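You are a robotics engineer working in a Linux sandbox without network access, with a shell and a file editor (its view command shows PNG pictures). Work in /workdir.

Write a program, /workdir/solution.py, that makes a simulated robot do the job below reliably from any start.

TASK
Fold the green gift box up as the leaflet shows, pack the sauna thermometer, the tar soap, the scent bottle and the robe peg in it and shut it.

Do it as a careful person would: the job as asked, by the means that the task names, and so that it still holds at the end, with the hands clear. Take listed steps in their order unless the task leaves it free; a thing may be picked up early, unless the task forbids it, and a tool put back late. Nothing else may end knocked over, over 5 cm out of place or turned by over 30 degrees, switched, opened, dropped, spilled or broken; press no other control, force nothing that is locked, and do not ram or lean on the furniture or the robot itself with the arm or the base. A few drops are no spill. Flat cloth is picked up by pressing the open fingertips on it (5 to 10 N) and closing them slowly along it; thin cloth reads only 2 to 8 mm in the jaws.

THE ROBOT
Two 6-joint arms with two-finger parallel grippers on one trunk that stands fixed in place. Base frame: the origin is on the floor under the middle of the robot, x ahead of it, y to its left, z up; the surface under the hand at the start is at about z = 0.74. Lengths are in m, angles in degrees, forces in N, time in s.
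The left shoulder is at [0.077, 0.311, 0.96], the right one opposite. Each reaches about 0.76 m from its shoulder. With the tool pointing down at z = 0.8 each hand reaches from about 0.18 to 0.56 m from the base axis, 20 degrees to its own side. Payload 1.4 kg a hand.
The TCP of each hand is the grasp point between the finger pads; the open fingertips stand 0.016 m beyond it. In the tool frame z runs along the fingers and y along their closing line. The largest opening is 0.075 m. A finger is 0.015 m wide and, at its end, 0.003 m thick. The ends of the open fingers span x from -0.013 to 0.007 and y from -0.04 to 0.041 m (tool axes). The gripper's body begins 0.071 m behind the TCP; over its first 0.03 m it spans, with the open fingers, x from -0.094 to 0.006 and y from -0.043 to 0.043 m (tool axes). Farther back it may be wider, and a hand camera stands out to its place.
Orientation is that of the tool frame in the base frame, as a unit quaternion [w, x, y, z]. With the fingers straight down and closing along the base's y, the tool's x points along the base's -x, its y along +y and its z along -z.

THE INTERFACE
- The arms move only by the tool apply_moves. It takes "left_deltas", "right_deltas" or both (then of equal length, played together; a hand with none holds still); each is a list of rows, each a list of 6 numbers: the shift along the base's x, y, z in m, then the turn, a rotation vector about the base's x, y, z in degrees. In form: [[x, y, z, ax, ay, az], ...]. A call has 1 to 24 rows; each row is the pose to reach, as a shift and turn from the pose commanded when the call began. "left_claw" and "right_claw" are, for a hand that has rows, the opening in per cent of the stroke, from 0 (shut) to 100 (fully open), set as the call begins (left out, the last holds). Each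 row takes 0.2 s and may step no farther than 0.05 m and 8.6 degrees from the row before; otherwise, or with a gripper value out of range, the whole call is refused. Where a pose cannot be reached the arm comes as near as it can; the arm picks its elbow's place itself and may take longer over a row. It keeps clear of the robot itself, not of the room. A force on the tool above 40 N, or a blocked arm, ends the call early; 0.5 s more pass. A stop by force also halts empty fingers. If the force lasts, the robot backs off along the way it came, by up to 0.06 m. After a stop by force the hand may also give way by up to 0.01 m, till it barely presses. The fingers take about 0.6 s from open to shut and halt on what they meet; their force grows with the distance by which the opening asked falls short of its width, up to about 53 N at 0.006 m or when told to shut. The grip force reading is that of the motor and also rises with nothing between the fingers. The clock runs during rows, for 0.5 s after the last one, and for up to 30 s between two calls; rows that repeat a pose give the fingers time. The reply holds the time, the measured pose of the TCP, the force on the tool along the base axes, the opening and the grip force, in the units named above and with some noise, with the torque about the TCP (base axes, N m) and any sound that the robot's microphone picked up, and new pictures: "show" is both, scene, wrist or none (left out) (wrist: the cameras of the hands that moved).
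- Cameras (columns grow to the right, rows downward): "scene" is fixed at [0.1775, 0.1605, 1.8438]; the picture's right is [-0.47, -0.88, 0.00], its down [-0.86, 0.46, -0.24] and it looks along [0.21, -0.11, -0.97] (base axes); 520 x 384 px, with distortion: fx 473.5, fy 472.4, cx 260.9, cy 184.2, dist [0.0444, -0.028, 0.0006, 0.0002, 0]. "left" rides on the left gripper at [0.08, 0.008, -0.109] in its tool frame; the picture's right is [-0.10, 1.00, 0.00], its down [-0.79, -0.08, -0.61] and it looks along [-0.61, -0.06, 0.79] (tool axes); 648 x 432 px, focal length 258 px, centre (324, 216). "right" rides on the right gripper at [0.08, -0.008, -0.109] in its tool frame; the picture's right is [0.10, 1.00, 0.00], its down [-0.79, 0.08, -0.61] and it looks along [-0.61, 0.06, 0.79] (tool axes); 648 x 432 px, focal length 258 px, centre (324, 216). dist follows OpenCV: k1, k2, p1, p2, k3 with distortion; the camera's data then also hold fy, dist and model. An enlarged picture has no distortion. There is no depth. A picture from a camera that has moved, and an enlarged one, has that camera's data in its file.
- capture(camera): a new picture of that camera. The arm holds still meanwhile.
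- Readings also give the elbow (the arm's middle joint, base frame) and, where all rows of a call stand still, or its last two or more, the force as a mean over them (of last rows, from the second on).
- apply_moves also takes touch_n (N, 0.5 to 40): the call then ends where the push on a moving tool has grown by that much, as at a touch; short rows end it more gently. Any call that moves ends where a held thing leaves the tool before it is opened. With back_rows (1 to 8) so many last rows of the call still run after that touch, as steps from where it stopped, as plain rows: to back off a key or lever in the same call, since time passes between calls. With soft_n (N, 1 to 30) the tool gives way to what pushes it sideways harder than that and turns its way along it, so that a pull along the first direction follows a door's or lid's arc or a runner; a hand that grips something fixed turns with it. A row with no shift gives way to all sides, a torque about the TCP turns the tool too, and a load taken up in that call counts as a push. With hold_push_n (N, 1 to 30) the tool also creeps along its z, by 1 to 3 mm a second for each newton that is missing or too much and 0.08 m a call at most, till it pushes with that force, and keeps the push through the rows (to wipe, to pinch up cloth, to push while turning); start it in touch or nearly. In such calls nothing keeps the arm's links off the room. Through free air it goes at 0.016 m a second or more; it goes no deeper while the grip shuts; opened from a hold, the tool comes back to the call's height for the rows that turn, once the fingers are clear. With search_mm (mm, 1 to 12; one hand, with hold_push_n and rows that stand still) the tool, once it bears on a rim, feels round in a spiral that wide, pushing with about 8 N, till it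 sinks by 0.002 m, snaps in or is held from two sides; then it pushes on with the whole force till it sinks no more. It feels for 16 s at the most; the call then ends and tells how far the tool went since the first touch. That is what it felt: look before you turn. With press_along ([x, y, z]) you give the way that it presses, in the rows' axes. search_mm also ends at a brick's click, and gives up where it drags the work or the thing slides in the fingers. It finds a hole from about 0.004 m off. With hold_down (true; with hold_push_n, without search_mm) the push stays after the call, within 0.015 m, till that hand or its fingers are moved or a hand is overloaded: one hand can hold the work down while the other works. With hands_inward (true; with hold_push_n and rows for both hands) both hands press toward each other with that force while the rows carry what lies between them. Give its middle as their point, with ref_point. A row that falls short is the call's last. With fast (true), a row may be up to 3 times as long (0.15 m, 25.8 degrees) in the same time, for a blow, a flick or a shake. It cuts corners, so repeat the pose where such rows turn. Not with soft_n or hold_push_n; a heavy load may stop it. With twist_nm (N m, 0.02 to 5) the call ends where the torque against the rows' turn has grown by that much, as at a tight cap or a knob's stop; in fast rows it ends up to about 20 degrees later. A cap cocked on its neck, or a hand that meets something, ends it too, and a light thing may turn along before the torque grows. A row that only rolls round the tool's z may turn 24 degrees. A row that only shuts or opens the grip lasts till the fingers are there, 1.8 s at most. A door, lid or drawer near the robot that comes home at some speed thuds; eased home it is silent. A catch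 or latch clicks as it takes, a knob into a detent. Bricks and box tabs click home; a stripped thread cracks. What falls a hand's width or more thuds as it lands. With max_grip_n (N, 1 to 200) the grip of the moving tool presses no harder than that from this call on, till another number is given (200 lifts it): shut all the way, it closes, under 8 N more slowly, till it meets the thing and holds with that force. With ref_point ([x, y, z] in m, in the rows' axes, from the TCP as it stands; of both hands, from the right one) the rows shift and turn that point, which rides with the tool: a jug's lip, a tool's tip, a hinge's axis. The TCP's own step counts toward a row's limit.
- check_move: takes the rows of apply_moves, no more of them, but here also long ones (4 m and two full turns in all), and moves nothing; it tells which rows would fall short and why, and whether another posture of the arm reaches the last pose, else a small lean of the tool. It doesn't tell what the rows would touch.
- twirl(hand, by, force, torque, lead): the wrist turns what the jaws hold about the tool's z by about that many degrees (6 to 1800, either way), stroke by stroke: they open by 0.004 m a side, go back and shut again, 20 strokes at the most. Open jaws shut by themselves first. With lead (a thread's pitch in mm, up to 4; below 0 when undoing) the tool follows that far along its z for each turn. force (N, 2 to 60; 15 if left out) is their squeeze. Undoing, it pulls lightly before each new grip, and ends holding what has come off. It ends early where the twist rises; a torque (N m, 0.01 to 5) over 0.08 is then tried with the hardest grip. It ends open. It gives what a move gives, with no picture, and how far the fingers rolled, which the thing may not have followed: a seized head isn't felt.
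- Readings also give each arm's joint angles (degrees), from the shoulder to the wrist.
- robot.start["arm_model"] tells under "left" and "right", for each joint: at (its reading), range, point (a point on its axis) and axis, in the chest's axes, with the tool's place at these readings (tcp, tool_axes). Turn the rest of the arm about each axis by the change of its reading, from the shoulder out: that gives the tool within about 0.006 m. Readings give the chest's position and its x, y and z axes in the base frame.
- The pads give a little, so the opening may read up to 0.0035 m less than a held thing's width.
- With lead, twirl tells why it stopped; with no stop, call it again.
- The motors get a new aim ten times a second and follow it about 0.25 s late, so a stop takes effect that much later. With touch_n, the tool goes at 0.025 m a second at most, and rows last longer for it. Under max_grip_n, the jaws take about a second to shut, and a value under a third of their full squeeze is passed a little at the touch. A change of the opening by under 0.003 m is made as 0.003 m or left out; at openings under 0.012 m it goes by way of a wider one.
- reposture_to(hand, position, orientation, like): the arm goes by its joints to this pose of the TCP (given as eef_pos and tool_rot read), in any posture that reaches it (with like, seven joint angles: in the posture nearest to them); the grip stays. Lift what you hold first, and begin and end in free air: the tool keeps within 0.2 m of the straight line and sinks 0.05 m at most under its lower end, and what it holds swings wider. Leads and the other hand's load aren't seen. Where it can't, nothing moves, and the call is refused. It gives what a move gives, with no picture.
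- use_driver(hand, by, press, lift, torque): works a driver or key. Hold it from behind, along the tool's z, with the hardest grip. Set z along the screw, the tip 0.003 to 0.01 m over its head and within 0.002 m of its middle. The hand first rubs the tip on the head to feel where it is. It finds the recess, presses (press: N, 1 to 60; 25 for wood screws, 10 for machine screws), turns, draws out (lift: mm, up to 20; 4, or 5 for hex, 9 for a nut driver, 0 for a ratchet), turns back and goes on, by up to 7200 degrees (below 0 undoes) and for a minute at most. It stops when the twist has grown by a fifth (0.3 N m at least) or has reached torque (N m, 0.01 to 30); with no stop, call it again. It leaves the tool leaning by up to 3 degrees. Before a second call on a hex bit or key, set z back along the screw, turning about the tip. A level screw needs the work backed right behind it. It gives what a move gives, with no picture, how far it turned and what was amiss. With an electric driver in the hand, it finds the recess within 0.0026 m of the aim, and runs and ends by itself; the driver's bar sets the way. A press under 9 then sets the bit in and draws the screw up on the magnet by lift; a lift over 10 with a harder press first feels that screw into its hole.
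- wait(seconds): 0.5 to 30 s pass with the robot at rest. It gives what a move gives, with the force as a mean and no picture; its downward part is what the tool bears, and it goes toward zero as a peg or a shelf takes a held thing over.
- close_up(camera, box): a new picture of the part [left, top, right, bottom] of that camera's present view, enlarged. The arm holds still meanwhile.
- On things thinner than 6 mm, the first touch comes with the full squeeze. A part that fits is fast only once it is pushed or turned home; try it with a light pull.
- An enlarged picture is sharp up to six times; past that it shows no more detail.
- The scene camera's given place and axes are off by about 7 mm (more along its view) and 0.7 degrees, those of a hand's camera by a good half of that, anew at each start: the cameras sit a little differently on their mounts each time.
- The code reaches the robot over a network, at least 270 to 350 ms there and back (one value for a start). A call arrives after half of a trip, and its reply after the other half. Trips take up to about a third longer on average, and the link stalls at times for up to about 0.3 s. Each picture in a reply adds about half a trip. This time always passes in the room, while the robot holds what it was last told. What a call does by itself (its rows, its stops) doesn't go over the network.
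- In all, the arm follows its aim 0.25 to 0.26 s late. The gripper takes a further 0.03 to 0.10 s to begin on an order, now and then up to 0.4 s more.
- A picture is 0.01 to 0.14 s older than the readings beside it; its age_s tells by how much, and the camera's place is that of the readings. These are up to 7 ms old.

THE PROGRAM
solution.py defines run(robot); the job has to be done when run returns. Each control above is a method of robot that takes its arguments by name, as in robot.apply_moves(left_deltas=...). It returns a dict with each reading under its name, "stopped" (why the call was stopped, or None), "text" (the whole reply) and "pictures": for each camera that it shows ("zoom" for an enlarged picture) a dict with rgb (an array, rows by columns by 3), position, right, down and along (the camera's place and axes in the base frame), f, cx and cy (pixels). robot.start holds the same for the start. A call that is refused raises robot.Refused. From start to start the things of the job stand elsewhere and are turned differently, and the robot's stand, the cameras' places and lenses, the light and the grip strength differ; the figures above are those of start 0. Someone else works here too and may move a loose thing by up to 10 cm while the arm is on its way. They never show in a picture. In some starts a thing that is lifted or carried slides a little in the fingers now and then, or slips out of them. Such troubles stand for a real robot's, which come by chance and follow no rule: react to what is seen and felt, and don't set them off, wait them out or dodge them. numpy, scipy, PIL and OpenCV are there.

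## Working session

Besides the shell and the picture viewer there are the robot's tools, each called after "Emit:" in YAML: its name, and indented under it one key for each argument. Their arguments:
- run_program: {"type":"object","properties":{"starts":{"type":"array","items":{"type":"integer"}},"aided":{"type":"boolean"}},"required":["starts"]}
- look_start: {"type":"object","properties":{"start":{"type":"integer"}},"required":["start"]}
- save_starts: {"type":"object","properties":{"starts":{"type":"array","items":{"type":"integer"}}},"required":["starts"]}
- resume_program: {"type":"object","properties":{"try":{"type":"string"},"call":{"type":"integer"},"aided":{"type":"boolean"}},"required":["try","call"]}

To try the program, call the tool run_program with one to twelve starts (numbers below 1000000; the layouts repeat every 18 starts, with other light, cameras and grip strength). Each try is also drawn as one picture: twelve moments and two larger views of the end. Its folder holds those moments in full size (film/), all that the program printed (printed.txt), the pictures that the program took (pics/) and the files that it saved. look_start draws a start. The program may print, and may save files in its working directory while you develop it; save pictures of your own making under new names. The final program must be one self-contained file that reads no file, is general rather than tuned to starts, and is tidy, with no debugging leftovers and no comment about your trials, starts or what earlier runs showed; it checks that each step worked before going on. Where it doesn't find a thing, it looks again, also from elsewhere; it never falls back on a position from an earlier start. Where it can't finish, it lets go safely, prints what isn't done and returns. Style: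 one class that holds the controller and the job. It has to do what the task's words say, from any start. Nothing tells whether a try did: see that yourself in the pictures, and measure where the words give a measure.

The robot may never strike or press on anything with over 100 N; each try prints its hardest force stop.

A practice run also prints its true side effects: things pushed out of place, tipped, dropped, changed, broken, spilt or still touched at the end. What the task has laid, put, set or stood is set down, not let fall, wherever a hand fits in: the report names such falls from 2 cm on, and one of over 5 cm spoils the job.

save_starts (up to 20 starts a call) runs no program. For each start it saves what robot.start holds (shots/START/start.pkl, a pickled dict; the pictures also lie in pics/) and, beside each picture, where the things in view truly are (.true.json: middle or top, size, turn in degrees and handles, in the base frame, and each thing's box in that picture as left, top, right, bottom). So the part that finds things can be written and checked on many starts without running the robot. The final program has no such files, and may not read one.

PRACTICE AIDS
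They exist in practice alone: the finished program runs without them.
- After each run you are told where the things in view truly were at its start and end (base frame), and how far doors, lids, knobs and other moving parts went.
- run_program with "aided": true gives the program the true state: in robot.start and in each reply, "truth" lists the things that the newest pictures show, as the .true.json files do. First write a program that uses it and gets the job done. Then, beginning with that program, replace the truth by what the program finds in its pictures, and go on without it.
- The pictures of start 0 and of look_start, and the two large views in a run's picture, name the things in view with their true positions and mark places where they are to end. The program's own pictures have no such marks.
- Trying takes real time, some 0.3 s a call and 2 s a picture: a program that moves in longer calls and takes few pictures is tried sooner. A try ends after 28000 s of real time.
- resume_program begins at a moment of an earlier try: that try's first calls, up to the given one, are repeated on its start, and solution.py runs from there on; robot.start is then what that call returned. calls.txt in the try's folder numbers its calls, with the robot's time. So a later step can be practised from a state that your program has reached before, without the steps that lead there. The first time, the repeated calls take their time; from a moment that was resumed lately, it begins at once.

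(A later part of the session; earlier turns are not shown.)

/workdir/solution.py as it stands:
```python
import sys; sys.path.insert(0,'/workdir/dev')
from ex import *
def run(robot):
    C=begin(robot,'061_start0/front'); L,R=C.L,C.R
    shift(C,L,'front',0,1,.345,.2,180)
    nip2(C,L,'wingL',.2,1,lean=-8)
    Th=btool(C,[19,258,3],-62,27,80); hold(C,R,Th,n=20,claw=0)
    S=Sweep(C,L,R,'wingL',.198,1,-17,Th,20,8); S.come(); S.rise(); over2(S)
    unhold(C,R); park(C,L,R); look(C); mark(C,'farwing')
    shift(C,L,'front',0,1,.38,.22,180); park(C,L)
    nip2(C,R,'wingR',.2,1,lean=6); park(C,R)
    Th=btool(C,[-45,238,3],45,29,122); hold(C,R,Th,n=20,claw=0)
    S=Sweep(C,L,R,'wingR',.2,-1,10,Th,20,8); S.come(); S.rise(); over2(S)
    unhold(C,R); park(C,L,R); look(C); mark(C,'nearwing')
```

```bash
cd /workdir; cat dev/ex.py dev/fold1.py
```

```text
from fold1 import *
class Count:
    def __init__(s,robot,n=0): s._r=robot; s.n=n; s.start=robot.start; s.Refused=robot.Refused
    def __getattr__(s,k):
        f=getattr(s._r,k)
        def g(**a): s.n+=1; return f(**a)
        return g
def begin(robot,src=None):
    C=Ctl(Count(robot),'0'); C.scene=pickle.load(open('/workdir/shots/0/start.pkl','rb'))['pictures']['scene']
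    if src:
        d=pickle.load(open(f'/workdir/runs/{src}.pkl','rb')); C.robot.n=d['n']; C.truth=d['truth']; C.B=d['B']; C.note(robot.start)
        for h in C.hands.values(): h.cmd,h.q,h.F,h.lean=d[h.name]
    return C
def mark(C,tag):
    pickle.dump({'n':C.robot.n,'truth':C.truth,'B':C.B,**{h.name:(h.cmd,h.q,h.F,h.lean) for h in C.hands.values()}},open(f'{tag}.pkl','wb'))
    print('MARK',tag,C.robot.n,C.state())
def up(T,z): return pose(p=[0,0,z])@T
def park(C,*hs):
    W={}
    for h in hs:
        for z in (.88,.85,.83,.81,0):
            W[h.name]=up(h.goal,max(0,z-h.goal[2,3]))
            if h.solve(W[h.name])[1]: break
    C.go(**W)
    C.go(**{h.name:tool([.3,.42 if h is C.L else -.42,.93]) for h in hs},joint='home')
def look(C,P=None,half=110):
    C.zoom(apply(C.B,[0,0,0] if P is None else P),half); C.B=C.tbox()
def drag(C,x,y,yaw,pl=(0,-.10),pr=(0,.2),n=4):
    B0=C.tbox(); y0=np.degrees(np.arctan2(B0[1,0],B0[0,0])); dy=(yaw-y0+180)%360-180
    def at(k,h):
        B=pose(rot(Z,y0+dy*k),B0[:3,3]*(1-k)+k*np.array([x,y,.74]))
        return tool(apply(B,[*(pl if h is C.L else pr),.003]),(-35 if h is C.L else 35)+dy*(k-.5))
    C.go(left=up(at(0,C.L),.05),right=up(at(0,C.R),.05),left_claw=0,right_claw=0,joint='home')
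    C.go(**{h.name:[at(0,h),(at(0,h),[0,0,-n])] for h in (C.L,C.R)},step=.015)
    def F(h): d=at(1,h)[:3,3]-at(0,h)[:3,3]; return unit(d)*n*.35+[0,0,-n]
    C.go(**{h.name:[(at(k,h),F(h)) for k in (.5,1)]+[(at(1,h),[0,0,-n])] for h in (C.L,C.R)},step=.01)
    print('drag err',[(h.tip[:3,3]-at(1,h)[:3,3]).round(4) for h in (C.L,C.R)])
    C.go(**{h.name:[at(1,h),up(at(1,h),.05)] for h in (C.L,C.R)},step=.015); look(C); print(C.state())
def fold(C,h,key,at,sg,G=17,n=27,final=.025):
    K=Crease(C,h,key,at,sg); a=.018
    C.move(h,K.T(a,.07,3,.07),claw=93,joint='home'); look(C,apply(inv(C.B),K.P(0)),70)
    for i in range(9):
        th=K.ang()
        if th>56: break
        a=min(.035,.066-K.L*np.cos(np.radians(th))) if th>5 else .018
        K.land(a,n)
        if th<5:
            K.go(a,h.width,1,n,1,.2,max_grip_n=G)
            t=-30; K.go(a,h.width-.002,t,n,0,.4,turn=4); K.rep('tilt')
        else:
            for t in (-14,-28,-42):
                K.go(a,h.width-.003,t,n,0,.3,turn=4,max_grip_n=10); K.rep('tilt')
                if h.width<.026: break
        K.release(a,t)
    a=K.L+.004; K.refresh()
    C.move(h,[K.T(a,.075,3,.008),(K.T(a,.075,-5),*K.W(a,22)),(K.T(a,.075,-22),*K.W(a,22))],step=.012,dF=6); K.rep('lean')
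    for w in (.05,.035,final):
        K.go(a,w,-30,22,0,.2,claw=w/.00075,max_grip_n=16,hold=2); K.rep(f'w {w}')
    K.release(a,-30)
    C.move(h,K.T(a,.075,0,.07))
def btool(C,p,yaw=0,tilt=0,toward=0):
    """tool pose given in the canonical frame (box yaw 180); p in box mm"""
    a=np.degrees(np.arctan2(-C.B[1,0],-C.B[0,0]))
    return tool(apply(C.B,np.array(p)/1000),yaw+a,tilt,toward+a)
def angs(C): return {v:C.truth[k]['now'] for k,v in NAMES.items() if k in C.truth}
def bvec(C,v): return C.B[:3,:3]@np.array(v,float)
def hold(C,h,T,n=22,claw=100):
    C.move(h,up(T,.07),claw=claw,joint='home',max_grip_n=200)
    C.move(h,[up(T,.005),T,(T,[0,0,-n])],step=.02,dF=6)
def unhold(C,h):
    T=h.goal; C.move(h,[T,up(T,.08)],step=.025,dF=8)
def ear(C,h,key,f=1,r=.038,hg=.032,end=175,yaw=None,tilt=0,tw=0,wait=0):
    par,pv,ax,_=PANELS[key]; sx=1 if key[-1]=='R' else -1; sy=np.sign(pv[1])
    S=C.B@frames(angs(C))[par]
    if yaw is None: yaw=50 if sy<0 else -50
    def at(phi,e=.006):
        E=S@about(pv,ax,phi); p=apply(E,[sx*(.1015+hg),pv[1]+sy*r,-e])
        return btool(C,apply(inv(C.B),p)*1000,yaw,tilt,tw),E[:3,2]
    p0=min(0,angs(C)[key]); T0=at(p0,.018)[0]
    C.move(h,up(T0,.04),claw=0,joint='home')
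    C.move(h,[T0]+[at(p)[0] for p in np.linspace(p0,0,4)],step=.015)
    for part in ((15,30,45,60,75,90),(105,120,135,150),(165,end)):
        C.move(h,[(at(p)[0],at(p)[1]*f) for p in part],step=.012)
        print(key,part[-1],'err',((h.tip[:3,3]-h.goal[:3,3])@C.B[:3,:3]*1000).round(0),angs(C)[key],angs(C)[par],g_(C))
    waits(C,wait); C.move(h,[at(140)[0],up(at(130)[0],.04)],step=.015)
    print(C.state())
_cx=np.load('/workdir/dev/coll.npy')
def gap(C,ql,qr):
    S=_cx[:-4].reshape(-1,4); P=[]
    for h,q in ((C.L,ql),(C.R,qr)):
        T,J,_=h.kin.fk(q,True); P.append(np.r_[apply(T@TIP,S[:,:3]),[J[4],J[3],J[3]*.75+J[2]*.25,J[3]*.5+J[2]*.5]])
    r=np.r_[S[:,3],_cx[-4:]]
    return (np.linalg.norm(P[0][:,None]-P[1][None],axis=-1)-r[:,None]-r[None]).min()
def cq(h): return h.q+h.give(h.q,h.F)
def g_(C): return f'gap {gap(C,cq(C.L),cq(C.R))*1000:.0f}'
def A(C,*ks): a=angs(C); return ' '.join(f'{k}={a[k]:.0f}' for k in ks)
def err(C,h,K): 
    e=(h.tip[:3,3]-h.goal[:3,3])@K.K[:3,:3]*1000; return f'e {e[0]:.0f},{e[2]:.0f}'
def roll(C,L,R):
    K=Crease(C,L,'front',.02,1); B0=C.box()[:3,3]
    H=btool(C,[0,45,3],0,28,90); hold(C,R,H,n=24,claw=0)
    def P(u,z,w,t,fu=0,fz=0): T=K.T(-u/1000,w/1000,t,z/1000); return (T,K.V(fu,fz),K.P(u/1000,z/1000))
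    def step(way,**kw):
        r=C.move(L,way,step=.012,**kw)
        print(err(C,L,K),A(C,'front','top','inner','sideL','sideR','fearL','fearR'),'w',round(L.width*1000),'F',(L.force@K.K[:3,:3])[[0,2]].round(),'box',((C.box()[:3,3]-B0)*1000).round(),g_(C))
    C.move(L,P(115,60,0,20)[0],claw=0,joint='home'); look(C)
    step([P(115,6,0,20),P(104,6,0,20),P(102,6,0,20,-4,1)])
    def arc(th,r,f): a=np.radians(th+6); return P(r*np.cos(a)+3.5,r*np.sin(a)-6,0,20,-f,3*np.cos(a))
    step([arc(t,99,5) for t in (5,10,20)])
    step([arc(t,97,5) for t in (30,40,50)])
    step([arc(t,92,5) for t in (60,70,80)])
    def top(th,w,t,f=6,r=38): a=np.radians(th); return P(-3-r*np.sin(a),51+r*np.cos(a),w,t,-f*np.cos(a),-f*np.sin(a))
    step([top(15,0,20),top(30,0,20)])
    step([top(50,0,15),top(70,0,10)])
    step([top(90,0,10)])
    return K,P,step,top
def fold2(C,h,key,at,sg,a=.017,n=26,wait=20,press=22,first=False):
    K=Crease(C,h,key,at,sg); L=K.L
    C.move(h,K.T(a,.07,-8,.07),claw=93,joint='home',max_grip_n=200); look(C,apply(inv(C.B),K.P(0)),70)
    K.land(a,n); w0=min(.075,h.width+.007); a=h.width-L if False else a
    K.go(a,h.width,1,n,1,.2,max_grip_n=17)
    K.go(a,h.width-.004,-30,n,0,.4,turn=4); K.rep('lift')
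    if first: K.release(a,-30); return K
    m=17
    for th,rolls in ((16,((-14,.003),(-28,.011),(-42,.021))),(28,((-14,.007),(-30,.02),(-36,.034)))):
        C.move(h,[(K.T(a,w0,t),*K.W(a,m)) for t in (-18,1)],claw=w0/.00075,max_grip_n=200,turn=6,dF=5)
        w=a+L*np.cos(np.radians(th))
        K.go(a,w,1,m,claw=.022/.00075,max_grip_n=7,hold=2); K.rep('regrip'); w=h.width
        C.move(h,[(K.T(a,w-d,t),*K.W(a,m,0,.25)) for t,d in rolls],turn=4,max_grip_n=10); K.rep('roll')
    K.release(a,-36)
    a=L+.004
    C.move(h,[K.T(.017,.075,0,.012),K.T(a,.075,0,.012),(K.T(a,.075,-5),*K.W(a,m)),(K.T(a,.075,-22),*K.W(a,m))],step=.012,dF=6); K.rep('lean')
    for w,t in ((.05,-30),(.032,-33),(.02,-35)):
        K.go(a,w,t,m,0,.2,claw=w/.00075,max_grip_n=12,hold=1); K.rep(f'w {w}')
    w=h.width+.0035
    C.move(h,(K.T(a,w,-12,.006),K.V(0,-press),K.P(-a+w,.01)),claw=w/.00075,max_grip_n=200,hold=1,turn=4); K.rep('press')
    C.note(C.robot.wait(seconds=wait))
    C.move(h,[K.T(a,w,-5,.02),K.T(a-.01,w,0,L*.9),K.T(.03,w,0,L+.02),K.T(.03,w,0,.08)],step=.012,dF=6); K.rep('free')
    return K
def slide(C,h,x,y,yaw,at=(0,0),tyaw=0,n=10):
    B0=C.tbox(); B1=pose(rot(Z,yaw),[x,y,.74]); a0=np.degrees(np.arctan2(-B0[1,0],-B0[0,0]))
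    T0=tool(apply(B0,[*at,.003]),a0+tyaw); T1=B1@inv(B0)@T0
    C.move(h,up(T0,.07),claw=100,joint='home',max_grip_n=200); C.move(h,[up(T0,.004),(T0,[0,0,-n])],step=.02,dF=5)
    G=h.tip; D=B1@inv(B0); want=D@G; T=T1
    for i in range(3):
        C.move(h,(T,[0,0,-n]),step=.012,turn=3)
        e=want[:3,3]-h.tip[:3,3]; e[2]=0; w=np.degrees(rotvec(want[:3,:3]@h.tip[:3,:3].T))[2]
        print('slide err',(e*1000).round(),round(w,1))
        if np.linalg.norm(e)<.003 and abs(w)<1: break
        T=pose(p=e)@about(T[:3,3],Z,w)@T
    C.move(h,[(T1,[0,0,-n]),T1,up(T1,.07)],step=.02,dF=5); look(C); print(C.state())
def fold3(C,h,key,at,sg,goal=90,wait=15,first=False):
    K=Crease(C,h,key,at,sg); L=K.L
    C.move(h,K.T(.02,.075,-8,.07),claw=100,joint='home',max_grip_n=200)
    for i in range(9):
        look(C,apply(inv(C.B),K.P(0)),70); K.refresh(); th=K.ang()
        if first and th>6 or th>goal: return
        e=L*np.cos(np.radians(th)); a=min(L+.01,.069-e); n=25
        if th<5: a=min(a,.02)
        if a>L-.006: n=20
        C.move(h,[K.T(a,.075,-4,.05),K.T(a,.075,3,.008),K.T(a,.075,3),(K.T(a,.075,3),*K.W(a,n))],step=.015,dF=6,claw=100)
        if a>L-.006:
            C.move(h,(K.T(a,.075,-18),*K.W(a,n)),turn=5)
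            for w,t in ((.05,-30),(.034,-34),(.021,-35)):
                K.go(a,w,t,n,0,.2,claw=w/.00075,max_grip_n=14,hold=1)
            K.rep('swept'); w=h.width
            if a>L+.004:
                t=-22 if L>.045 else -3
                C.move(h,(K.T(a,w,t,.005),K.V(0,-24),K.P(-a+w,.01)),hold=1,turn=4); K.rep('press')
            C.note(C.robot.wait(seconds=wait)); t=-30
        else:
            K.go(a,a+e+.002,3,n,claw=.022/.00075,max_grip_n=7,hold=2); K.rep('grip'); w=h.width
            if th<5:
                t=-22; K.go(a,w,1,n,1,.2,max_grip_n=17); K.go(a,w-.003,t,n,0,.4,turn=4); K.rep('lift')
            else:
                for t in (-15,-42):
                    K.go(a,h.width-(.006 if t>-20 else .012),t,n,0,.2,turn=4,max_grip_n=10); K.rep('roll')
                    if h.width<.036: break
            C.note(C.robot.wait(seconds=4))
        w=min(.075,h.width+.025)
        C.move(h,[(K.T(a,w,t*.8),*K.W(a,n*.6)),(K.T(a,.075,t*.4),*K.W(a,n*.5)),K.T(a,.075,-5),K.T(a,.075,-5,.07)],max_grip_n=200,claw=100,dF=6,step=.02); K.rep('open')
def shift(C,h,key,at,sg,x,y,yaw):
    K=Crease(C,h,key,at,sg); T=K.T(0,0,0,.024); T1=pose(rot(Z,yaw),[x,y,.74])@inv(C.B)@T
    C.move(h,up(T,.055),claw=50,joint='home',max_grip_n=200); C.move(h,T,step=.02); C.move(h,T,claw=0,max_grip_n=20,hold=2)
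    C.move(h,T1,step=.012,turn=3); print('shift err',((h.tip[:3,3]-T1[:3,3])*1000).round(),h.width)
    C.move(h,[T1,T1,up(T1,.055)],claw=50,max_grip_n=200,step=.02); C.B=pose(rot(Z,yaw),[x,y,.74]); look(C); print(C.state())
def sweep(C,h,key,at,sg,H=10,V=4.5,tilt=0,wait=15,press=20,end=160):
    """outer pad lifts the edge; tilt: lean about the closing line"""
    K=Crease(C,h,key,at,sg); L=K.L; th0=K.ang(); B0=C.box()
    def P(u,z,w,t,fu=0,fz=0):
        T=K.T(0,w,t,0); o=apply(T,[0,sg*w/2,0]); T=pose(p=K.P(u,z)-o)@T
        T=about(K.P(u,z),K.K[:3,0],tilt)@T
        return (T,K.V(fu,fz),K.P(u,z))
    def step(way,**kw):
        C.move(h,way,**{'step':.01,**kw}); B=C.box()
        print(err(C,h,K),f'th {K.ang():.0f} F',(h.force@K.K[:3,:3])[[0,2]].round(),'box',((B[:3,3]-B0[:3,3])*1000).round()[:2],round(np.degrees(rotvec(B[:3,:3]@B0[:3,:3].T)[2])),g_(C))
    w=.075; e=L*np.cos(np.radians(th0)); dep=min(.012,L*np.sin(np.radians(th0)))
    C.move(h,P(e+.007,.07,w,-3)[0],claw=100,joint='home',max_grip_n=200)
    z0=L*np.sin(np.radians(th0))-dep
    C.move(h,[P(e+.008,z0+.01,w,3),P(e+.007,z0,w,3.5,0,-2 if th0<4 else 0)],step=.015)
    step([P(e,z0,w,3.5,-2,-2 if th0<4 else 0),P(e,z0,w,3.5,-H,-1)])
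    def arc(th,H,V,d=0): a=np.radians(th); return P(L*np.cos(a),L*np.sin(a)-dep-d,w,3.5,-H,V)
    step([arc(th0,H,V),arc(th0+8,H,V)],dF=1.5)
    step([arc(t,H*.8,V*.6) for t in (20,30) if t>th0+8] or arc(th0+10,H*.7,V*.5))
    step([arc(45,5,1,.002),arc(60,4,0,.005),arc(80,4,0,.01-dep)])
    r=L-.01
    def face(th,w,t,f): a=np.radians(th); return P(r*np.cos(a)+.0015*np.sin(a),.0015+r*np.sin(a)-.0015*np.cos(a),w,t,-f*np.sin(a),f*np.cos(a))
    step([face(100,.05,0,4),face(120,.03,0,5)],claw=40)
    step([face(135,0,0,6),face(147,0,0,8)],claw=0)
    step([face(end,0,0,press)],hold=1)
    C.note(C.robot.wait(seconds=wait))
    step([face(150,0,0,0),face(120,0,0,0),face(95,0,0,0),P(.02,L+.01,0,0),P(.02,.08,0,0)],step=.015,dF=6)
def waits(C,t):
    while t>0: C.note(C.robot.wait(seconds=min(30,t))); t-=30
def over(C,h,key,at,sg,wait=15,n=16,press=0):
    K=Crease(C,h,key,at,sg); L=K.L; th=K.ang(); a=min(L+.006,.070-L*np.cos(np.radians(th)))
    C.move(h,K.T(a,.075,-4,.07),claw=100,joint='home',max_grip_n=200)
    C.move(h,[K.T(a,.075,-4,.008),K.T(a,.075,-4),(K.T(a,.075,-8),*K.W(a,n)),(K.T(a,.075,-20),*K.W(a,n))],step=.015,dF=6)
    for w,t in ((.05,-28),(.034,-30),(.021,-30)):
        K.go(a,w,t,n,0,.2,claw=w/.00075,max_grip_n=14,hold=1)
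    K.rep('swept')
    w=h.width
    if press:
        C.move(h,(K.T(a,w,-22,.005),K.V(0,-press),K.P(-a+w,.01)),hold=1,turn=4); K.rep('press')
    waits(C,wait); K.rep('waited'); t=-30; w=min(.075,h.width+.025)
    C.move(h,[(K.T(a,w,t*.8),*K.W(a,n*.6)),(K.T(a,.075,t*.4),*K.W(a,n*.5)),K.T(a,.075,-5),K.T(a,.075,-5,.07)],max_grip_n=200,claw=100,dF=6,step=.02); K.rep('open')
import shape
def gp(C):
    b=[shape.body(h.kin,h.state()[0]+h.off,h.width) for h in (C.L,C.R)]
    return f'gap {shape.between(*b)*1000:.0f}'
def sweep2(C,h,o,key,at,sg,lean,Th,N=22,H=10,t0=6,wait=15,press=12,end=150):
    K=Crease(C,h,key,at,sg); L=K.L; th0=K.ang(); B0=C.box()
    def P(u,z,w,t,fu=0,fz=0):
        R=K.K[:3,:3]@rot(X,lean)@rot(Y,t)@np.stack([Y*sg,X*sg,-Z],1)
        T=pose(R,K.P(u,z))@pose(p=[0,-sg*w/2,0])
        return (T,K.V(fu,fz),K.P(u,z))
    def step(way,**kw):
        hw=[(Th,np.array([0,0,-N])-.4*x[1]*[1,1,0]) for x in way]
        if 'claw' in kw: kw[h.name+'_claw']=kw.pop('claw')
        C.go(**{h.name:way,o.name:hw},**{'step':.01,**kw}); B=C.box()
        tip=apply(inv(K.K)@h.tip,[0,sg*h.width/2,0])*1000
        print(f'tip {tip[0]:.0f},{tip[2]:.1f}',err(C,h,K),f'th {K.ang():.0f} F',(h.force@K.K[:3,:3])[[0,2]].round(),'box',((B[:3,3]-B0[:3,3])*1000).round()[:2],round(np.degrees(rotvec(B[:3,:3]@B0[:3,:3].T)[2])),gp(C))
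    w=.075; e=L*np.cos(np.radians(th0)); dep=min(.012,L*np.sin(np.radians(th0))); z0=L*np.sin(np.radians(th0))-dep
    zl=.007*abs(np.sin(np.radians(lean))); z0+=zl
    C.move(h,P(e+.008,.07,w,0)[0],claw=100,joint='home',max_grip_n=200)
    dn=-2 if th0<6 else 0
    step([P(e+.008,z0+.01,w,t0),P(e+.007,z0,w,t0,0,dn)],step=.015)
    step([P(e,z0,w,t0,-2,dn),P(e,z0,w,t0,-H,-1)])
    def arc(th,H,V,d=0): a=np.radians(th); return P(L*np.cos(a),L*np.sin(a)-dep-d+zl,w,t0,-H,V)
    step([arc(th0,H,2)],dF=1.5)
    step([arc(th0,H,4),arc(th0+5,H,4.5)],dF=1.5)
    step([arc(t,H*.7,3) for t in (20,30) if t>th0+8] or [arc(th0+10,H*.7,2)])
    step([arc(45,5,1,.002),arc(60,4,0,.005),arc(80,4,0,.01-dep)])
    r=L-.01
    def face(th,w,t,f): a=np.radians(th); return P(r*np.cos(a)+.0015*np.sin(a),.0015+r*np.sin(a)-.0015*np.cos(a),w,t,-f*np.sin(a),f*np.cos(a))
    step([face(90,.03,0,4),face(105,.03,0,4),face(120,.03,0,5)],claw=40)
    step([face(135,.03,0,6),face(end,.03,0,press)],hold=1)
    waits(C,wait)
    step([face(140,.03,0,0),face(120,.03,0,0),face(95,.03,0,0),face(75,.03,0,0),P(.02,.08,.03,0)],step=.015,dF=6)
class Sweep(Crease):
    def __init__(s,C,h,o,key,at,sg,lean,Th,N=22,t0=6):
        super().__init__(C,h,key,at,sg); s.o,s.lean,s.Th,s.N,s.t0=o,lean,Th,N,t0; s.B0=C.box(); s.zl=.007*abs(np.sin(np.radians(lean)))
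    def pad(s,u,z,w,t,fu=0,fz=0):
        R=s.K[:3,:3]@rot(X,s.lean)@rot(Y,t)@np.stack([Y*s.sg,X*s.sg,-Z],1)
        return (pose(R,s.P(u,z+s.zl))@pose(p=[0,-s.sg*w/2,0]),s.V(fu,fz),s.P(u,z))
    def step(s,way,**kw):
        C,h=s.C,s.h
        hw=[(s.Th,np.array([0,0,-s.N])-.4*x[1]*[1,1,0]) for x in way]
        if 'claw' in kw: kw[h.name+'_claw']=kw.pop('claw')
        C.go(**{h.name:way,s.o.name:hw},**{'step':.01,**kw}); B=C.box()
        tip=apply(inv(s.K)@h.tip,[0,s.sg*h.width/2,0])*1000
        print(f'tip {tip[0]:.0f},{tip[2]:.1f}',err(C,h,s),f'th {s.ang():.0f} F',(h.force@s.K[:3,:3])[[0,2]].round(),'box',((B[:3,3]-s.B0[:3,3])*1000).round()[:2],gp(C))
    def arc(s,th,Fn,Ft,dep=0):
        c,n=np.cos(np.radians(th)),np.sin(np.radians(th))
        return s.pad(s.L*c,s.L*n-dep,.075,s.t0,-Fn*c-Ft*n,Ft*c-Fn*n)
    def come(s):
        s.C.move(s.h,s.pad(s.L+.008,.07,.075,0)[0],claw=100,joint='home',max_grip_n=200)
    def first(s,Fn=11,Ft=4,top=30):
        L,w,t=s.L,.075,s.t0
        s.step([s.pad(L+.008,.01,w,t),s.pad(L+.007,0,w,t,0,-2),s.pad(L,0,w,t,-3,-2),s.pad(L,0,w,t,-Fn,-1)],step=.015)
        s.step([s.arc(a,Fn,Ft) for a in (0,10,20,top)],dF=1.5,hold=3)
        s.step([s.arc(top*.6,Fn*.6,0),s.arc(8,0,0),s.pad(L+.008,.006,w,t)])
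    def rise(s,H=9,Ft=4):
        L,w,t=s.L,.075,s.t0; th0=s.ang(); e=L*np.cos(np.radians(th0)); z=L*np.sin(np.radians(th0)); dep=min(z,.012)
        s.step([s.pad(e+.008,z-dep+.002,w,t),s.pad(e+.007,z-dep,w,t,0,-1),s.pad(e,z-dep,w,t,-3,-1),s.pad(e,z-dep,w,t,-H*.8,-1)],step=.015)
        way=[s.arc(a,Fn,Ft,max(dep,d)) for a,Fn,d in ((15,H,0),(25,H*.8,0),(35,H*.5,.004),(50,H*.3,.008),(65,1,.01),(80,0,.01)) if a>th0+3]
        s.step(way[:2],dF=1.5); s.step(way[2:] or way[-1:])
    def face(s,th,f,w=.03):
        a=np.radians(th); r=s.L-.01
        return s.pad(r*np.cos(a)+.0015*np.sin(a),.0015+r*np.sin(a)-.0015*np.cos(a),w,0,-f*np.sin(a),f*np.cos(a))
    def over(s,end=154,press=17,wait=8,Ft=3.5):
        s.step([s.face(a,Ft) for a in (90,105,120)],claw=40)
        s.step([s.face(135,Ft+1),s.face(end,press)],hold=1)
        waits(s.C,wait)
        s.step([s.face(a,0) for a in (140,120,95,75)]+[s.pad(.02,.08,.03,0)],step=.015,dF=6)
def nip(C,h,key,at,sg,n=24,G=17,t=-26,wait=4,a=None,lean=0):
    K=Crease(C,h,key,at,sg); K.lean=lean; L=K.L; a=a or .068-L
    C.move(h,K.T(a,.075,-5,.07),claw=100,joint='home',max_grip_n=200)
    C.move(h,[K.T(a,.075,3,.008),K.T(a,.075,3),(K.T(a,.075,3),*K.W(a,n))],step=.015,dF=6)
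    K.go(a,a+L+.002,3,n,claw=.022/.00075,max_grip_n=7,hold=2); K.rep('grip'); w=h.width
    K.go(a,w,1,n,1,.2,max_grip_n=G); K.go(a,w-.003,t,n,0,.4,turn=5); K.rep('lift')
    waits(C,wait); K.rep('held')
    w=min(.075,h.width+.025)
    C.move(h,[(K.T(a,w,t*.8),*K.W(a,n*.6)),(K.T(a,.075,t*.4),*K.W(a,n*.5)),K.T(a,.075,-5),K.T(a,.075,-5,.07)],max_grip_n=200,claw=100,dF=6,step=.02); K.rep('open')

def nudge(C,h,key,y,yaw,tilt=0,tw=0,to=97):
    s=1 if key=='sideR' else -1
    def at(u,z): return btool(C,[s*(101.5+u),y,z],yaw,tilt,tw)
    C.move(h,at(25,75),claw=0,joint='home')
    u=6+48*np.cos(np.radians(to))
    C.move(h,[at(25,38),at(12,38),(at(u,38),bvec(C,[-s*1.5,0,0])),(at(u,38),bvec(C,[-s*1.5,0,0]))],step=.01); print('nudge',A(C,key),gp(C))
    C.move(h,[at(20,38),at(20,75)],step=.015); print(C.state())
def ear2(C,h,key,post,f=.7,r=.05,end=170,wait=2,hs=(.012,.030)):
    """post: (phi,yaw,tilt,toward) knots"""
    par,pv,ax,_=PANELS[key]; sx=1 if key[-1]=='R' else -1; sy=np.sign(pv[1]); post=np.array(post,float)
    S=C.B@frames({par:90})[par]
    def at(phi,e=.006):
        hg=np.interp(phi,[0,70],hs); rr=np.interp(phi,[10,70],[r,.038])
        E=S@about(pv,ax,phi); p=apply(E,[sx*(.1015+hg),pv[1]+sy*rr,-e])
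        return btool(C,apply(inv(C.B),p)*1000,*[np.interp(phi,post[:,0],post[:,i]) for i in (1,2,3)]),E[:3,2]
    p0=min(0,angs(C)[key]); T0=at(p0,.022)[0]
    C.move(h,up(T0,.055),claw=0,joint='home')
    C.move(h,[T0]+[at(p)[0] for p in np.linspace(p0,0,4)],step=.015)
    for part in ((15,30,45),(60,75,90),(105,120,135,150),(165,end)):
        C.move(h,[(at(p)[0],at(p)[1]*f) for p in part],step=.012)
        print(key,part[-1],'err',((h.tip[:3,3]-h.goal[:3,3])@C.B[:3,:3]*1000).round(0),angs(C)[key],angs(C)[par],gp(C))
    waits(C,wait); C.move(h,[at(140)[0],up(at(130)[0],.04)],step=.015)
    print(C.state())
def roll2(C,L,R):
    K=Crease(C,L,'front',.0,1); B0=C.box()[:3,3]
    H=btool(C,[0,45,3],0,28,90); hold(C,R,H,n=24,claw=0)
    def P(u,z,w,t,fu=0,fz=0): T=K.T(-u/1000,w/1000,t,z/1000); return (T,K.V(fu,fz),K.P(u/1000,z/1000))
    def step(way,**kw):
        r=C.move(L,way,**{'step':.012,**kw})
        print(err(C,L,K),A(C,'front','top','inner','sideL','sideR','fearL','fearR'),'w',round(L.width*1000),'F',(L.force@K.K[:3,:3])[[0,2]].round(),'box',((C.box()[:3,3]-B0)*1000).round(),gp(C))
    C.move(L,P(115,60,0,20)[0],claw=0,joint='home'); look(C)
    step([P(115,6,0,20),P(104,6,0,20),P(102,6,0,20,-4,1)])
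    def arc(th,d,f,v): a=np.radians(th+6); return P(100*np.cos(a)+3.5,100*np.sin(a)-d,0,20,-f,v)
    step([arc(5,6,5,2),arc(10,7,5,2),arc(20,9,4.5,1.5)])
    step([arc(30,12,4,1),arc(40,15,3.5,1),arc(50,17,3,0)])
    step([arc(t,17,3,0) for t in (60,70,80)])
    def top(th,w,t,f=6,r=33,o=0,mu=.65):
        a=np.radians(th); b=np.radians(min(62,th*.62)); n=np.array([np.cos(a),np.sin(a)]); e=np.array([-np.sin(a),np.cos(a)])
        F=-f*(n+mu*e)
        if F[0]>0: F[0]*=np.interp(th,[90,135],[1,0])
        return P(-6.7*np.sin(b)+r*e[0]+o+1.5*n[0],49.6+6.7*np.cos(b)+r*e[1]+1.5*n[1],w,t,*F)
    step([top(25,0,15,f=3.5,r=35,o=3)])
    step([top(60,48,8,o=3,r=35,f=5)],claw=48/.75,step=.02)
    step([top(75,48,4,o=2,r=35),top(90,48,0,r=34)])
    return K,P,step,top
def rollkit(C,L):
    K=Crease(C,L,'front',.0,1); B0=C.box()[:3,3]
    def P(u,z,w,t,fu=0,fz=0): T=K.T(-u/1000,w/1000,t,z/1000); return (T,K.V(fu,fz),K.P(u/1000,z/1000))
    def step(way,**kw):
        r=C.move(L,way,**{'step':.012,**kw})
        i=apply(inv(K.K)@L.tip,[0,-L.width/2,0])*1000
        print(f'in {i[0]:.0f},{i[2]:.0f}',A(C,'front','top','inner','sideL','sideR','fearL'),'w %.1f'%(L.width*1000),'g',C.r['left_finger_force'],'F',(L.force@K.K[:3,:3])[[0,2]].round(),'box',((C.box()[:3,3]-B0)*1000).round())
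    return K,P,step
def flap1(C,h,key,at,sg,lean=0,n=24,a=.028,G=16,t1=-30,G2=11,t2=-30):
    K=Crease(C,h,key,at,sg); L=K.L; K.lean=lean
    def S(w,t,n,M=0): return (K.T(a,w,t),*K.W(a,n,0,M))
    C.move(h,K.T(a,.075,-5,.07),claw=100,joint='home',max_grip_n=200)
    C.move(h,[K.T(a,.075,3,.008),K.T(a,.075,3),S(.075,3,n)],step=.015,dF=6)
    for i in range(3):
        K.go(a,a+L*np.cos(np.radians(K.ang())),3,n,claw=.03/.00075,max_grip_n=6,hold=2); K.rep('grip'); w=h.width
        if w<.035: break
        dw=(.008,.016,.026)[i]; a=w-L*np.cos(np.radians(K.ang())) if i else w-L
        C.move(h,[S(w,3,n),S(w,-2,n,.2),S(w-dw*.25,t1/2,n-1,.25),S(w-dw,t1,n-6,.2)],turn=8,dF=9,claw=max(.022,w-dw-.008)/.00075,max_grip_n=G2 if i else G); K.rep('roll')
        a=.028
        C.move(h,[S(.075,-5,10),K.T(a,.075,0,.008),K.T(a,.075,3),S(.075,3,n)],claw=100,max_grip_n=200,turn=8,dF=6); K.rep('open')
    C.move(h,[K.T(a,.075,-5),K.T(a,.075,-5,.07)],max_grip_n=200,claw=100,dF=8,step=.02); K.rep('open')
    look(C); print(C.state())
def nip2(C,h,key,at,sg,lean=0,n=24,a=.018,G=17,t1=-26):
    K=Crease(C,h,key,at,sg); L=K.L; K.lean=lean; wo=min(.075,a+L+.008)
    def S(w,t,n,M=0): return (K.T(a,w,t),*K.W(a,n,0,M))
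    C.move(h,K.T(a,wo,-5,.07),claw=wo/.00075,joint='home',max_grip_n=200)
    C.move(h,[K.T(a,wo,2.5,.008),K.T(a,wo,2.5),S(wo,2.5,n)],step=.015,dF=6)
    K.go(a,a+L+.001,3,n,claw=(a+L-.016)/.00075,max_grip_n=7,hold=2); K.rep('grip'); w=h.width
    C.move(h,[S(w,3,n),S(w,-2,n,.2),S(w-.001,t1/2,n-1,.3),S(w-.003,t1,n-5,.3)],turn=7,dF=9,max_grip_n=G); K.rep('roll')
    C.move(h,[S(.075,-8,8),K.T(a,.075,-5,.008),K.T(a,.075,-5,.07)],claw=100,max_grip_n=200,turn=8,dF=6,step=.02); K.rep('open')
def over2(s,end=170,press=6,wait=4,Ft=3.5):
    s.step([s.face(a,Ft) for a in (90,105,120)],claw=40)
    s.step([s.face(135,Ft+1),s.face(150,Ft+1.5),s.face(end,press)],hold=1)
    waits(s.C,wait)
    s.step([s.face(a,0) for a in (140,120,95,75)]+[s.pad(.02,.08,.03,0)],step=.015,dF=6)
from ctl import *
INV={v:k for k,v in NAMES.items()}
LEN={'front':.1015,'back':.2409,'lid':.1927,'sideL':.0485,'sideR':.0485,'flap':.0397,'wingL':.04,'wingR':.04,'inner':.0467,'top':.0534,'fearL':.0604,'fearR':.0604,'bearL':.0555,'bearR':.0555}
class Crease:
    def __init__(s,C,h,key,at,sg):
        """at: coordinate along the hinge (box x or y); sg: +1 if the tool's +y finger is the outer one"""
        s.C,s.h,s.key,s.at,s.sg=C,h,key,at,sg; s.L=LEN[key]; s.lean=0; s.refresh()
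    def refresh(s):
        C=s.C; C.B=C.tbox(); par,pv,ax,_=PANELS[s.key]
        u=np.cross(Z,ax); p=pv*[1,1,0]+np.abs(ax)*s.at
        s.K=C.B@pose(np.stack([u,np.cross(Z,u),Z],1),p)
    def ang(s): return s.C.truth[INV[s.key]]['now']
    def P(s,x,z=.003): return apply(s.K,[x,0,z])
    def V(s,x,z): return s.K[:3,:3]@[x,0,z]
    def T(s,a,w,t,z=.003):
        """inner pad tip at -a; t>0: outer finger is lower"""
        R=s.K[:3,:3]@rot(Y,t)@rot(X,s.lean)@np.stack([Y*s.sg,X*s.sg,-Z],1)
        return pose(R,s.P(-a,z+.007*abs(np.sin(np.radians(s.lean)))))@pose(p=[0,s.sg*w/2,0])
    def rep(s,tag):
        h=s.h; T=inv(s.K)@h.tip; w=h.width; i=apply(T,[0,-s.sg*w/2,0])*1000; o=apply(T,[0,s.sg*w/2,0])*1000
        f=h.force@s.K[:3,:3]; tq=np.array(s.C.r[h.name+'_ft_torque'])@s.K[:3,1]
        b=(apply(inv(s.K),s.C.box()[:3,3])-apply(inv(s.K),s.C.B[:3,3]))[0]*1000
        print(f"{tag:8s} th {s.ang():5.1f} w {w*1000:.1f} g {s.C.r[h.name+'_finger_force']:.0f} in {i[0]:.1f},{i[2]:.1f} out {o[0]:.1f},{o[2]:.1f} t {np.degrees(np.arctan2(i[2]-o[2],o[0]-i[0])):.1f} F {f[0]:.0f},{f[2]:.0f} M {tq:.2f} box {b:.0f}")
    def W(s,a,n,S=0,M=0):
        """wrench: n on the inner tip, S inward, M folding torque"""
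        return (s.V(-S,-n),s.P(-a),-s.K[:3,1]*M)
    def go(s,a,w,t,n,S=0,M=0,z=.003,**kw):
        return s.C.move(s.h,(s.T(a,w,t,z),*s.W(a,n,S,M)),**kw)
    def land(s,a,n):
        s.refresh(); w=a+s.L*np.cos(np.radians(s.ang()))+.002; wo=min(.075,w+.008)
        s.C.move(s.h,[s.T(a,wo,3,.008),s.T(a,wo,3),(s.T(a,wo,3),*s.W(a,n))],step=.012,dF=6,claw=wo/.00075,max_grip_n=200)
        s.go(a,w,3,n,claw=0,max_grip_n=7,hold=2); s.rep('grip')
    def release(s,a,t):
        s.C.move(s.h,[(s.T(a,.07,t*.7),*s.W(a,10)),(s.T(a,.075,0),*s.W(a,3)),s.T(a,.075,0,.007)],max_grip_n=200,claw=100,dF=6,step=.012); s.rep('open')
```

View /workdir/start0/pics/000_scene.png

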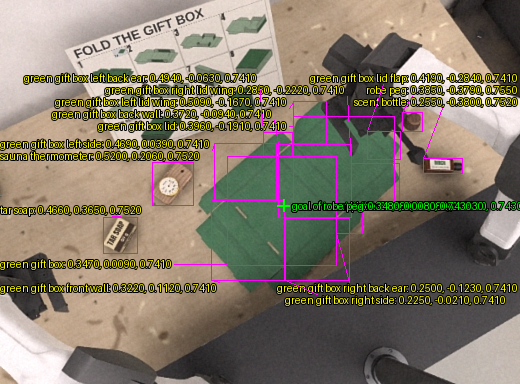

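```bash
cd /workdir; ls runs/065_start0 runs/065_start0/pics runs/065_start0/film; cat runs/065_start0/printed.txt | tail -60; cat tools/last.sh tools/montage.py; cat dev/shape.py dev/dry.py dev/search.py; ls view pics
```

```text
runs/065_start0:
calls.txt
farwing.pkl
film
film.png
pics
printed.txt
solution.py

runs/065_start0/film:
00_422s.png
01_422s.png
02_445s.png
03_445s.png
04_469s.png
05_469s.png
06_496s.png
07_496s.png
08_524s.png
09_524s.png
10_535s.png
11_535s.png

runs/065_start0/pics:
243_zoom.json
243_zoom.png
249_zoom.json
249_zoom.png
270_zoom.json
270_zoom.png
277_zoom.json
277_zoom.png
shift err [-1. -2.  0.] 0.009
box [0.35, 0.199, 0.742] -180.0 tilt 0 front=89 top=90 inner=90 sideR=92 sideL=92 fearR=90 fearL=90 bearR=93 bearL=90
grip     th   0.5 w 58.1 g 12 in -19.0,2.6 out 39.1,-0.3 t 2.9 F 2,22 M 0.33 box 2
roll     th  11.0 w 42.5 g 0 in -13.7,4.3 out 24.4,23.2 t -26.4 F 0,15 M 0.19 box 2
open     th  11.0 w 74.5 g 0 in -18.5,71.4 out 55.7,77.7 t -4.8 F -3,-2 M -0.03 box 2
tip 40,3.5 e 0,1 th 12 F [8. 1.] box [0. 0.] gap 52
tip 38,11.8 e 2,0 th 25 F [ 7. -0.] box [0. 0.] gap 51
tip 12,34.4 e 5,2 th 74 F [ 9. -0.] box [0. 0.] gap 36
tip -6,35.6 e 7,5 th 102 F [9. 2.] box [0. 0.] gap 39
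tip -29,8.6 e -0,-2 th 172 F [2. 6.] box [0. 0.] gap 15
tip 19,81.3 e -1,-1 th 101 F [-3. -1.] box [0. 0.] gap 74
MARK farwing 210 box [0.352, 0.199, 0.742] -180.0 tilt 0 front=89 top=90 inner=90 sideR=92 sideL=92 fearR=90 fearL=90 bearR=93 bearL=90 wingL=101
shift err [-3.  0. -2.] 0.009
box [0.38, 0.222, 0.741] 180.0 tilt 0 front=89 top=89 inner=90 sideR=92 sideL=92 fearR=90 fearL=90 bearR=93 bearL=90 wingL=101
   TEXT ['stopped in row 2 (right hand): the force on the tool passed its limit at 40 N (the readings are from after the stop); the commanded pose is now the measured one']
   STOPPED stopped in row 2 (right hand): the force on the tool passed its limit at 40 N (the readings are from after the stop); the commanded pose is now the measured one
grip     th   0.2 w 62.8 g 0 in -16.4,4.9 out 46.3,2.4 t 2.2 F -1,1 M 0.02 box 0
roll     th   0.3 w 64.4 g 0 in -14.4,3.7 out 42.3,34.2 t -28.3 F 3,21 M 0.59 box 0
open     th   0.4 w 74.9 g 0 in -16.2,65.8 out 58.4,72.6 t -5.2 F -3,-2 M 0.00 box 0
tip 41,2.6 e 1,1 th 0 F [9. 3.] box [0. 0.] gap 58
   TEXT ['left hand out of reach, approached as far as the arm can: row 3 (row 3: the arm would meet the other arm; short by 0.004 m and 1.0 degrees)']
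out of reach
#!/bin/bash
# montage of the last run's pictures: last.sh pattern cols scale
d=$(ls -d /workdir/runs/*/ | tail -1)
python3 /workdir/tools/montage.py /workdir/view/a.png ${2:-3} ${3:-1} $(ls $d/pics/*${1:-zoom}*.png | grep -v 000_ | tail -${4:-12})
import sys
from PIL import Image, ImageDraw
def montage(files, out, cols=3, scale=1.0, labels=None):
    ims=[Image.open(f).convert('RGB') if isinstance(f,str) else f for f in files]
    ims=[i.resize((int(i.width*scale),int(i.height*scale)),Image.LANCZOS) for i in ims]
    w=max(i.width for i in ims);h=max(i.height for i in ims)
    rows=(len(ims)+cols-1)//cols
    M=Image.new('RGB',(w*cols,h*rows))
    for k,i in enumerate(ims):
        M.paste(i,((k%cols)*w,(k//cols)*h))
        lab = labels[k] if labels else (files[k][-34:] if isinstance(files[k],str) else str(k))
        ImageDraw.Draw(M).text(((k%cols)*w+3,(k//cols)*h+3),lab,fill=(255,0,0))
    M.save(out)
if __name__=='__main__':
    montage(sys.argv[4:],sys.argv[1],int(sys.argv[2]),float(sys.argv[3]))
from ctl import *
def grid(x,y,z,d):
    ax=[np.linspace(a,b,max(1,int(round((b-a)/d))+1)) if b>a else [a] for a,b in (x,y,z)]
    return np.stack(np.meshgrid(*ax),-1).reshape(-1,3)
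def spheres(w,p=None):
    """centres and radii in the tip frame"""
    S=[]
    for s in (1,-1):
        for d,o in ((.004,.002),(.02,.004),(.04,.008),(.06,.012)):
            for x in np.linspace(.006-o,-.007-1.2*d+o,2+int(d/.02)): S.append([x,s*(w/2+o),-d,o])
    S+=[[*c,.018] for c in grid((-.085,-.012),(-.042,.042),(-.095,-.095),.028)]
    S+=[[-.044,0,z,.034] for z in (-.13,-.155,-.18)]
    S+=[[.085,y,-.13,.022] for y in (-.012,.012)]+[[x,0,-.15,.012] for x in (0,.025,.05)]
    return np.array(S)
def body(kin,q,w):
    T,J,_=kin.fk(q,True); S=spheres(w)
    A=[[*(J[4]*(1-k)+J[3]*k),.036] for k in (0,.5,1)]+[[*(J[3]*(1-k)+J[2]*k),.036] for k in (.2,.4,.6,.8,1)]
    return np.r_[np.c_[apply(T@TIP,S[:,:3]),S[:,3]],A]
def between(A,B): return (np.linalg.norm(A[:,None,:3]-B[None,:,:3],axis=-1)-A[:,None,3]-B[None,:,3]).min()
def platform(A,top=.86,bot=.80):
    d=np.stack([A[:,0]-.16,np.maximum(A[:,2]-top,bot-A[:,2])],1)
    return (np.linalg.norm(np.maximum(d,0),axis=1)+np.minimum(d.max(1),0)-A[:,3]).min()
if __name__=='__main__':
    import re
    st=pickle.load(open('/workdir/shots/0/start.pkl','rb'))
    K={h:Kin(st['arm_model'][h],pose(p=[0,0,.96])) for h in ('left','right')}
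    G=[]
    for a,b,t in pickle.load(open('/workdir/runs/033_start0/coll.pkl','rb')):
        m=[re.search(h+r' hand would fall short: row 2 \(row 2: the arm would meet the other arm; short by ([\d.]+) m',t) for h in ('left','right')]
        if 'row 1' in t or 'body' in t: continue
        if 'every' in t: sh=[0,0]; hit=0
        elif m[0] or m[1]: sh=[float(x.group(1)) if x else 0 for x in m]; hit=1
        else: continue
        B=[body(K[h],K[h].ik(T@inv(TIP))[0],.075) for h,T in (('left',pose(p=[0,sh[0],0])@a[1]),('right',pose(p=[0,-sh[1],0])@b[1]))]
        G.append((hit,between(*B)*1000))
    G=np.array(G); print(len(G),np.percentile(G[G[:,0]>0,1],[1,5,25,50,75,95,99]),np.sort(G[G[:,0]==0,1])[:10])
    for yaw,x,z in ((0,.17,.74),(0,.265,.72),(0,.265,.70),(45,.211,.74),(45,.235,.72),(90,.226,.74),(135,.273,.74)):
        q=K['left'].ik(tool([x,.05,z],yaw)@inv(TIP))[0]; B=body(K['left'],q,.075)
        print(yaw,x,z,[round(platform(B,t)*1000) for t in (.84,.85,.86,.87,.88)])
"""python dev/dry.py : runs solution.py kinematically, reporting tight margins"""
import sys; sys.path.insert(0,'/workdir/dev')
import ex, ctl, shape, traceback, os, builtins
from ex import *
os.makedirs('/tmp/dry',exist_ok=True); os.chdir('/tmp/dry')
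class Fake:
    Refused=Exception
    def __init__(s): s.start=dict(pickle.load(open('/workdir/shots/0/start.pkl','rb')))
    def wait(s,**k): return {}
    def close_up(s,**k): return {'pictures':{'zoom':None}}
P=builtins.print
def send(s,Q,**kw):
    worst=[1e9]*4; at=None
    for n in ('left','right'):
        if n+'_claw' in kw: s.hands[n].width=kw[n+'_claw']*.00075
    for items in zip(*Q.values()):
        for h,(q,F) in zip(Q,items): h.q,h.F=q,F
        b={h:[shape.body(h.kin,x,h.width) for x in (h.q,cq(h))] for h in (s.L,s.R)}
        for h in Q:
            r=h.kin.rng; m=np.min([np.minimum(x-h.off-r[:,0],r[:,1]-x+h.off) for x in (h.q,cq(h))],0)
            if m.min()<worst[0]: worst[0]=m.min(); at=(h.name,int(m.argmin())+1,h.q.round())
            worst[1]=min(worst[1],*[shape.platform(x,.85)*1000 for x in b[h]])
            worst[3]=min(worst[3],160-h.q[2])
        worst[2]=min(worst[2],*[shape.between(x,y)*1000 for x,y in zip(*b.values())])
    for h in Q: h.qr=h.q-h.off-h.sag(h.q); h.read=h.kin.fk(h.qr)
    if worst[0]<4 or worst[1]<12 or worst[2]<15 or worst[3]<8:
        P('TIGHT',[f'{f.name}:{f.lineno}' for f in traceback.extract_stack() if f.name not in('send','go','move','<module>')],'joint %.0f plat %.0f gap %.0f elbow %.0f'%tuple(worst),at)
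    s.r={**s.r,'stopped':None}; return s.r
Ctl.send=send
Ctl.tbox=lambda s:s.B
Ctl.snap=lambda s,c:None
if len(sys.argv)<2: builtins.print=lambda *a,**k:None
ns={}; exec(compile(open('/workdir/solution.py').read(),'solution','exec'),ns)
try: ns['run'](Fake()); P('dry ok')
except Exception as e: P('FAIL',[f'{f.name}:{f.lineno}' for f in traceback.extract_tb(e.__traceback__)],repr(e))
from shape import *
from scipy.optimize import differential_evolution
st=pickle.load(open('/workdir/shots/0/start.pkl','rb'))
H={h:Hand(h,st['arm_model'][h],pose(p=[0,0,.96])) for h in ('left','right')}
def ikm(h,T,F=None,P=None,q=None):
    """true and commanded joints, margin in degrees"""
    q,e,er=h.kin.ik(T@inv(TIP),q,25)
    W=np.zeros(6) if F is None else np.r_[F,np.cross(P-T[:3,3],F)]
    c=q+h.give(q,W); r=h.kin.rng
    m=min((np.minimum(q,c)-r[:,0]).min(),(r[:,1]-np.maximum(q,c)).min(),155-max(q[2],c[2]))
    return q,c,m-e*1000-er*3
def crease(B,key,at):
    par,pv,ax,_=PANELS[key]; u=np.cross(Z,ax)
    return B@pose(np.stack([u,np.cross(Z,u),Z],1),pv*[1,1,0]+np.abs(ax)*at)
def pad(K,sg,u,z,w,t,lean):
    R=K[:3,:3]@rot(X,lean)@rot(Y,t)@np.stack([Y*sg,X*sg,-Z],1)
    return pose(R,apply(K,[u,0,z]))@pose(p=[0,-sg*w/2,0])
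def path(K,sg,L,lean,t0=6):
    out=[]
    for th,r,w,t,fu,fz in ((0,L,.075,t0,-10,4),(45,L,.075,t0,-5,1),(90,L-.01,.04,0,-5,0),(140,L-.01,.02,0,-4,-8)):
        u,z=r*np.cos(np.radians(th)),r*np.sin(np.radians(th))
        out.append((pad(K,sg,u,z,w,t,lean),K[:3,:3]@[fu,0,fz],apply(K,[u,0,z]),w))
    return out
def evaluate(B,key,L,hp,sg,at,lean,hold,N=22,t0=6,verbose=False):
    p=H[hp]; o=H['right' if hp=='left' else 'left']
    x,y,yaw,tilt,tw=hold; T=tool(apply(B,[x,y,.003]),yaw,tilt,tw)
    q,c,m=ikm(o,T,np.array([0,0,-N]),T[:3,3]); A,Ac=body(o.kin,q,0),body(o.kin,c,0)
    M=[m]; G=[]; Pf=[min(platform(A,.85),platform(Ac,.85))]; qq=None
    for T,F,P,w in path(crease(B,key,at),sg,L,lean,t0):
        qq,c,m=ikm(p,T,F,P,qq); b,bc=body(p.kin,qq,w),body(p.kin,c,w)
        M.append(m); G.append(min(between(A,b),between(Ac,bc)+.005)); Pf.append(min(platform(b,.85),platform(bc,.85)))
    if verbose: print('   joint',np.round(M),'gap',np.round(np.array(G)*1000),'plat',np.round(np.array(Pf)*1000))
    return min(min(M)*2.5,min(G)*1000-10,min(Pf)*1000)
if __name__=='__main__':
  for cx,cy in ((.345,0),(.355,.05)):
    B=pose(rot(Z,180),[cx,cy,.74])
    for key,sg in (('sideL',1),('sideR',-1)):
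        s=1 if key=='sideL' else -1
        def f(v): return -evaluate(B,key,.0485,'left',sg,v[0],v[1],v[2:])+abs(v[0]-v[3])*80+max(0,v[2]*s)*80+v[5]*.1
        o=differential_evolution(f,[(-.07,.03),(-25,25),(-.06,.06),(-.06,.06),(-90,90),(0,30),(0,180)],maxiter=14,popsize=8,seed=0,polish=False)
        print(cx,cy,key,o.x.round(3),round(o.fun)); evaluate(B,key,.0485,'left',sg,o.x[0],o.x[1],o.x[2:],verbose=True)
pics:

view:
a.png
b.png
```

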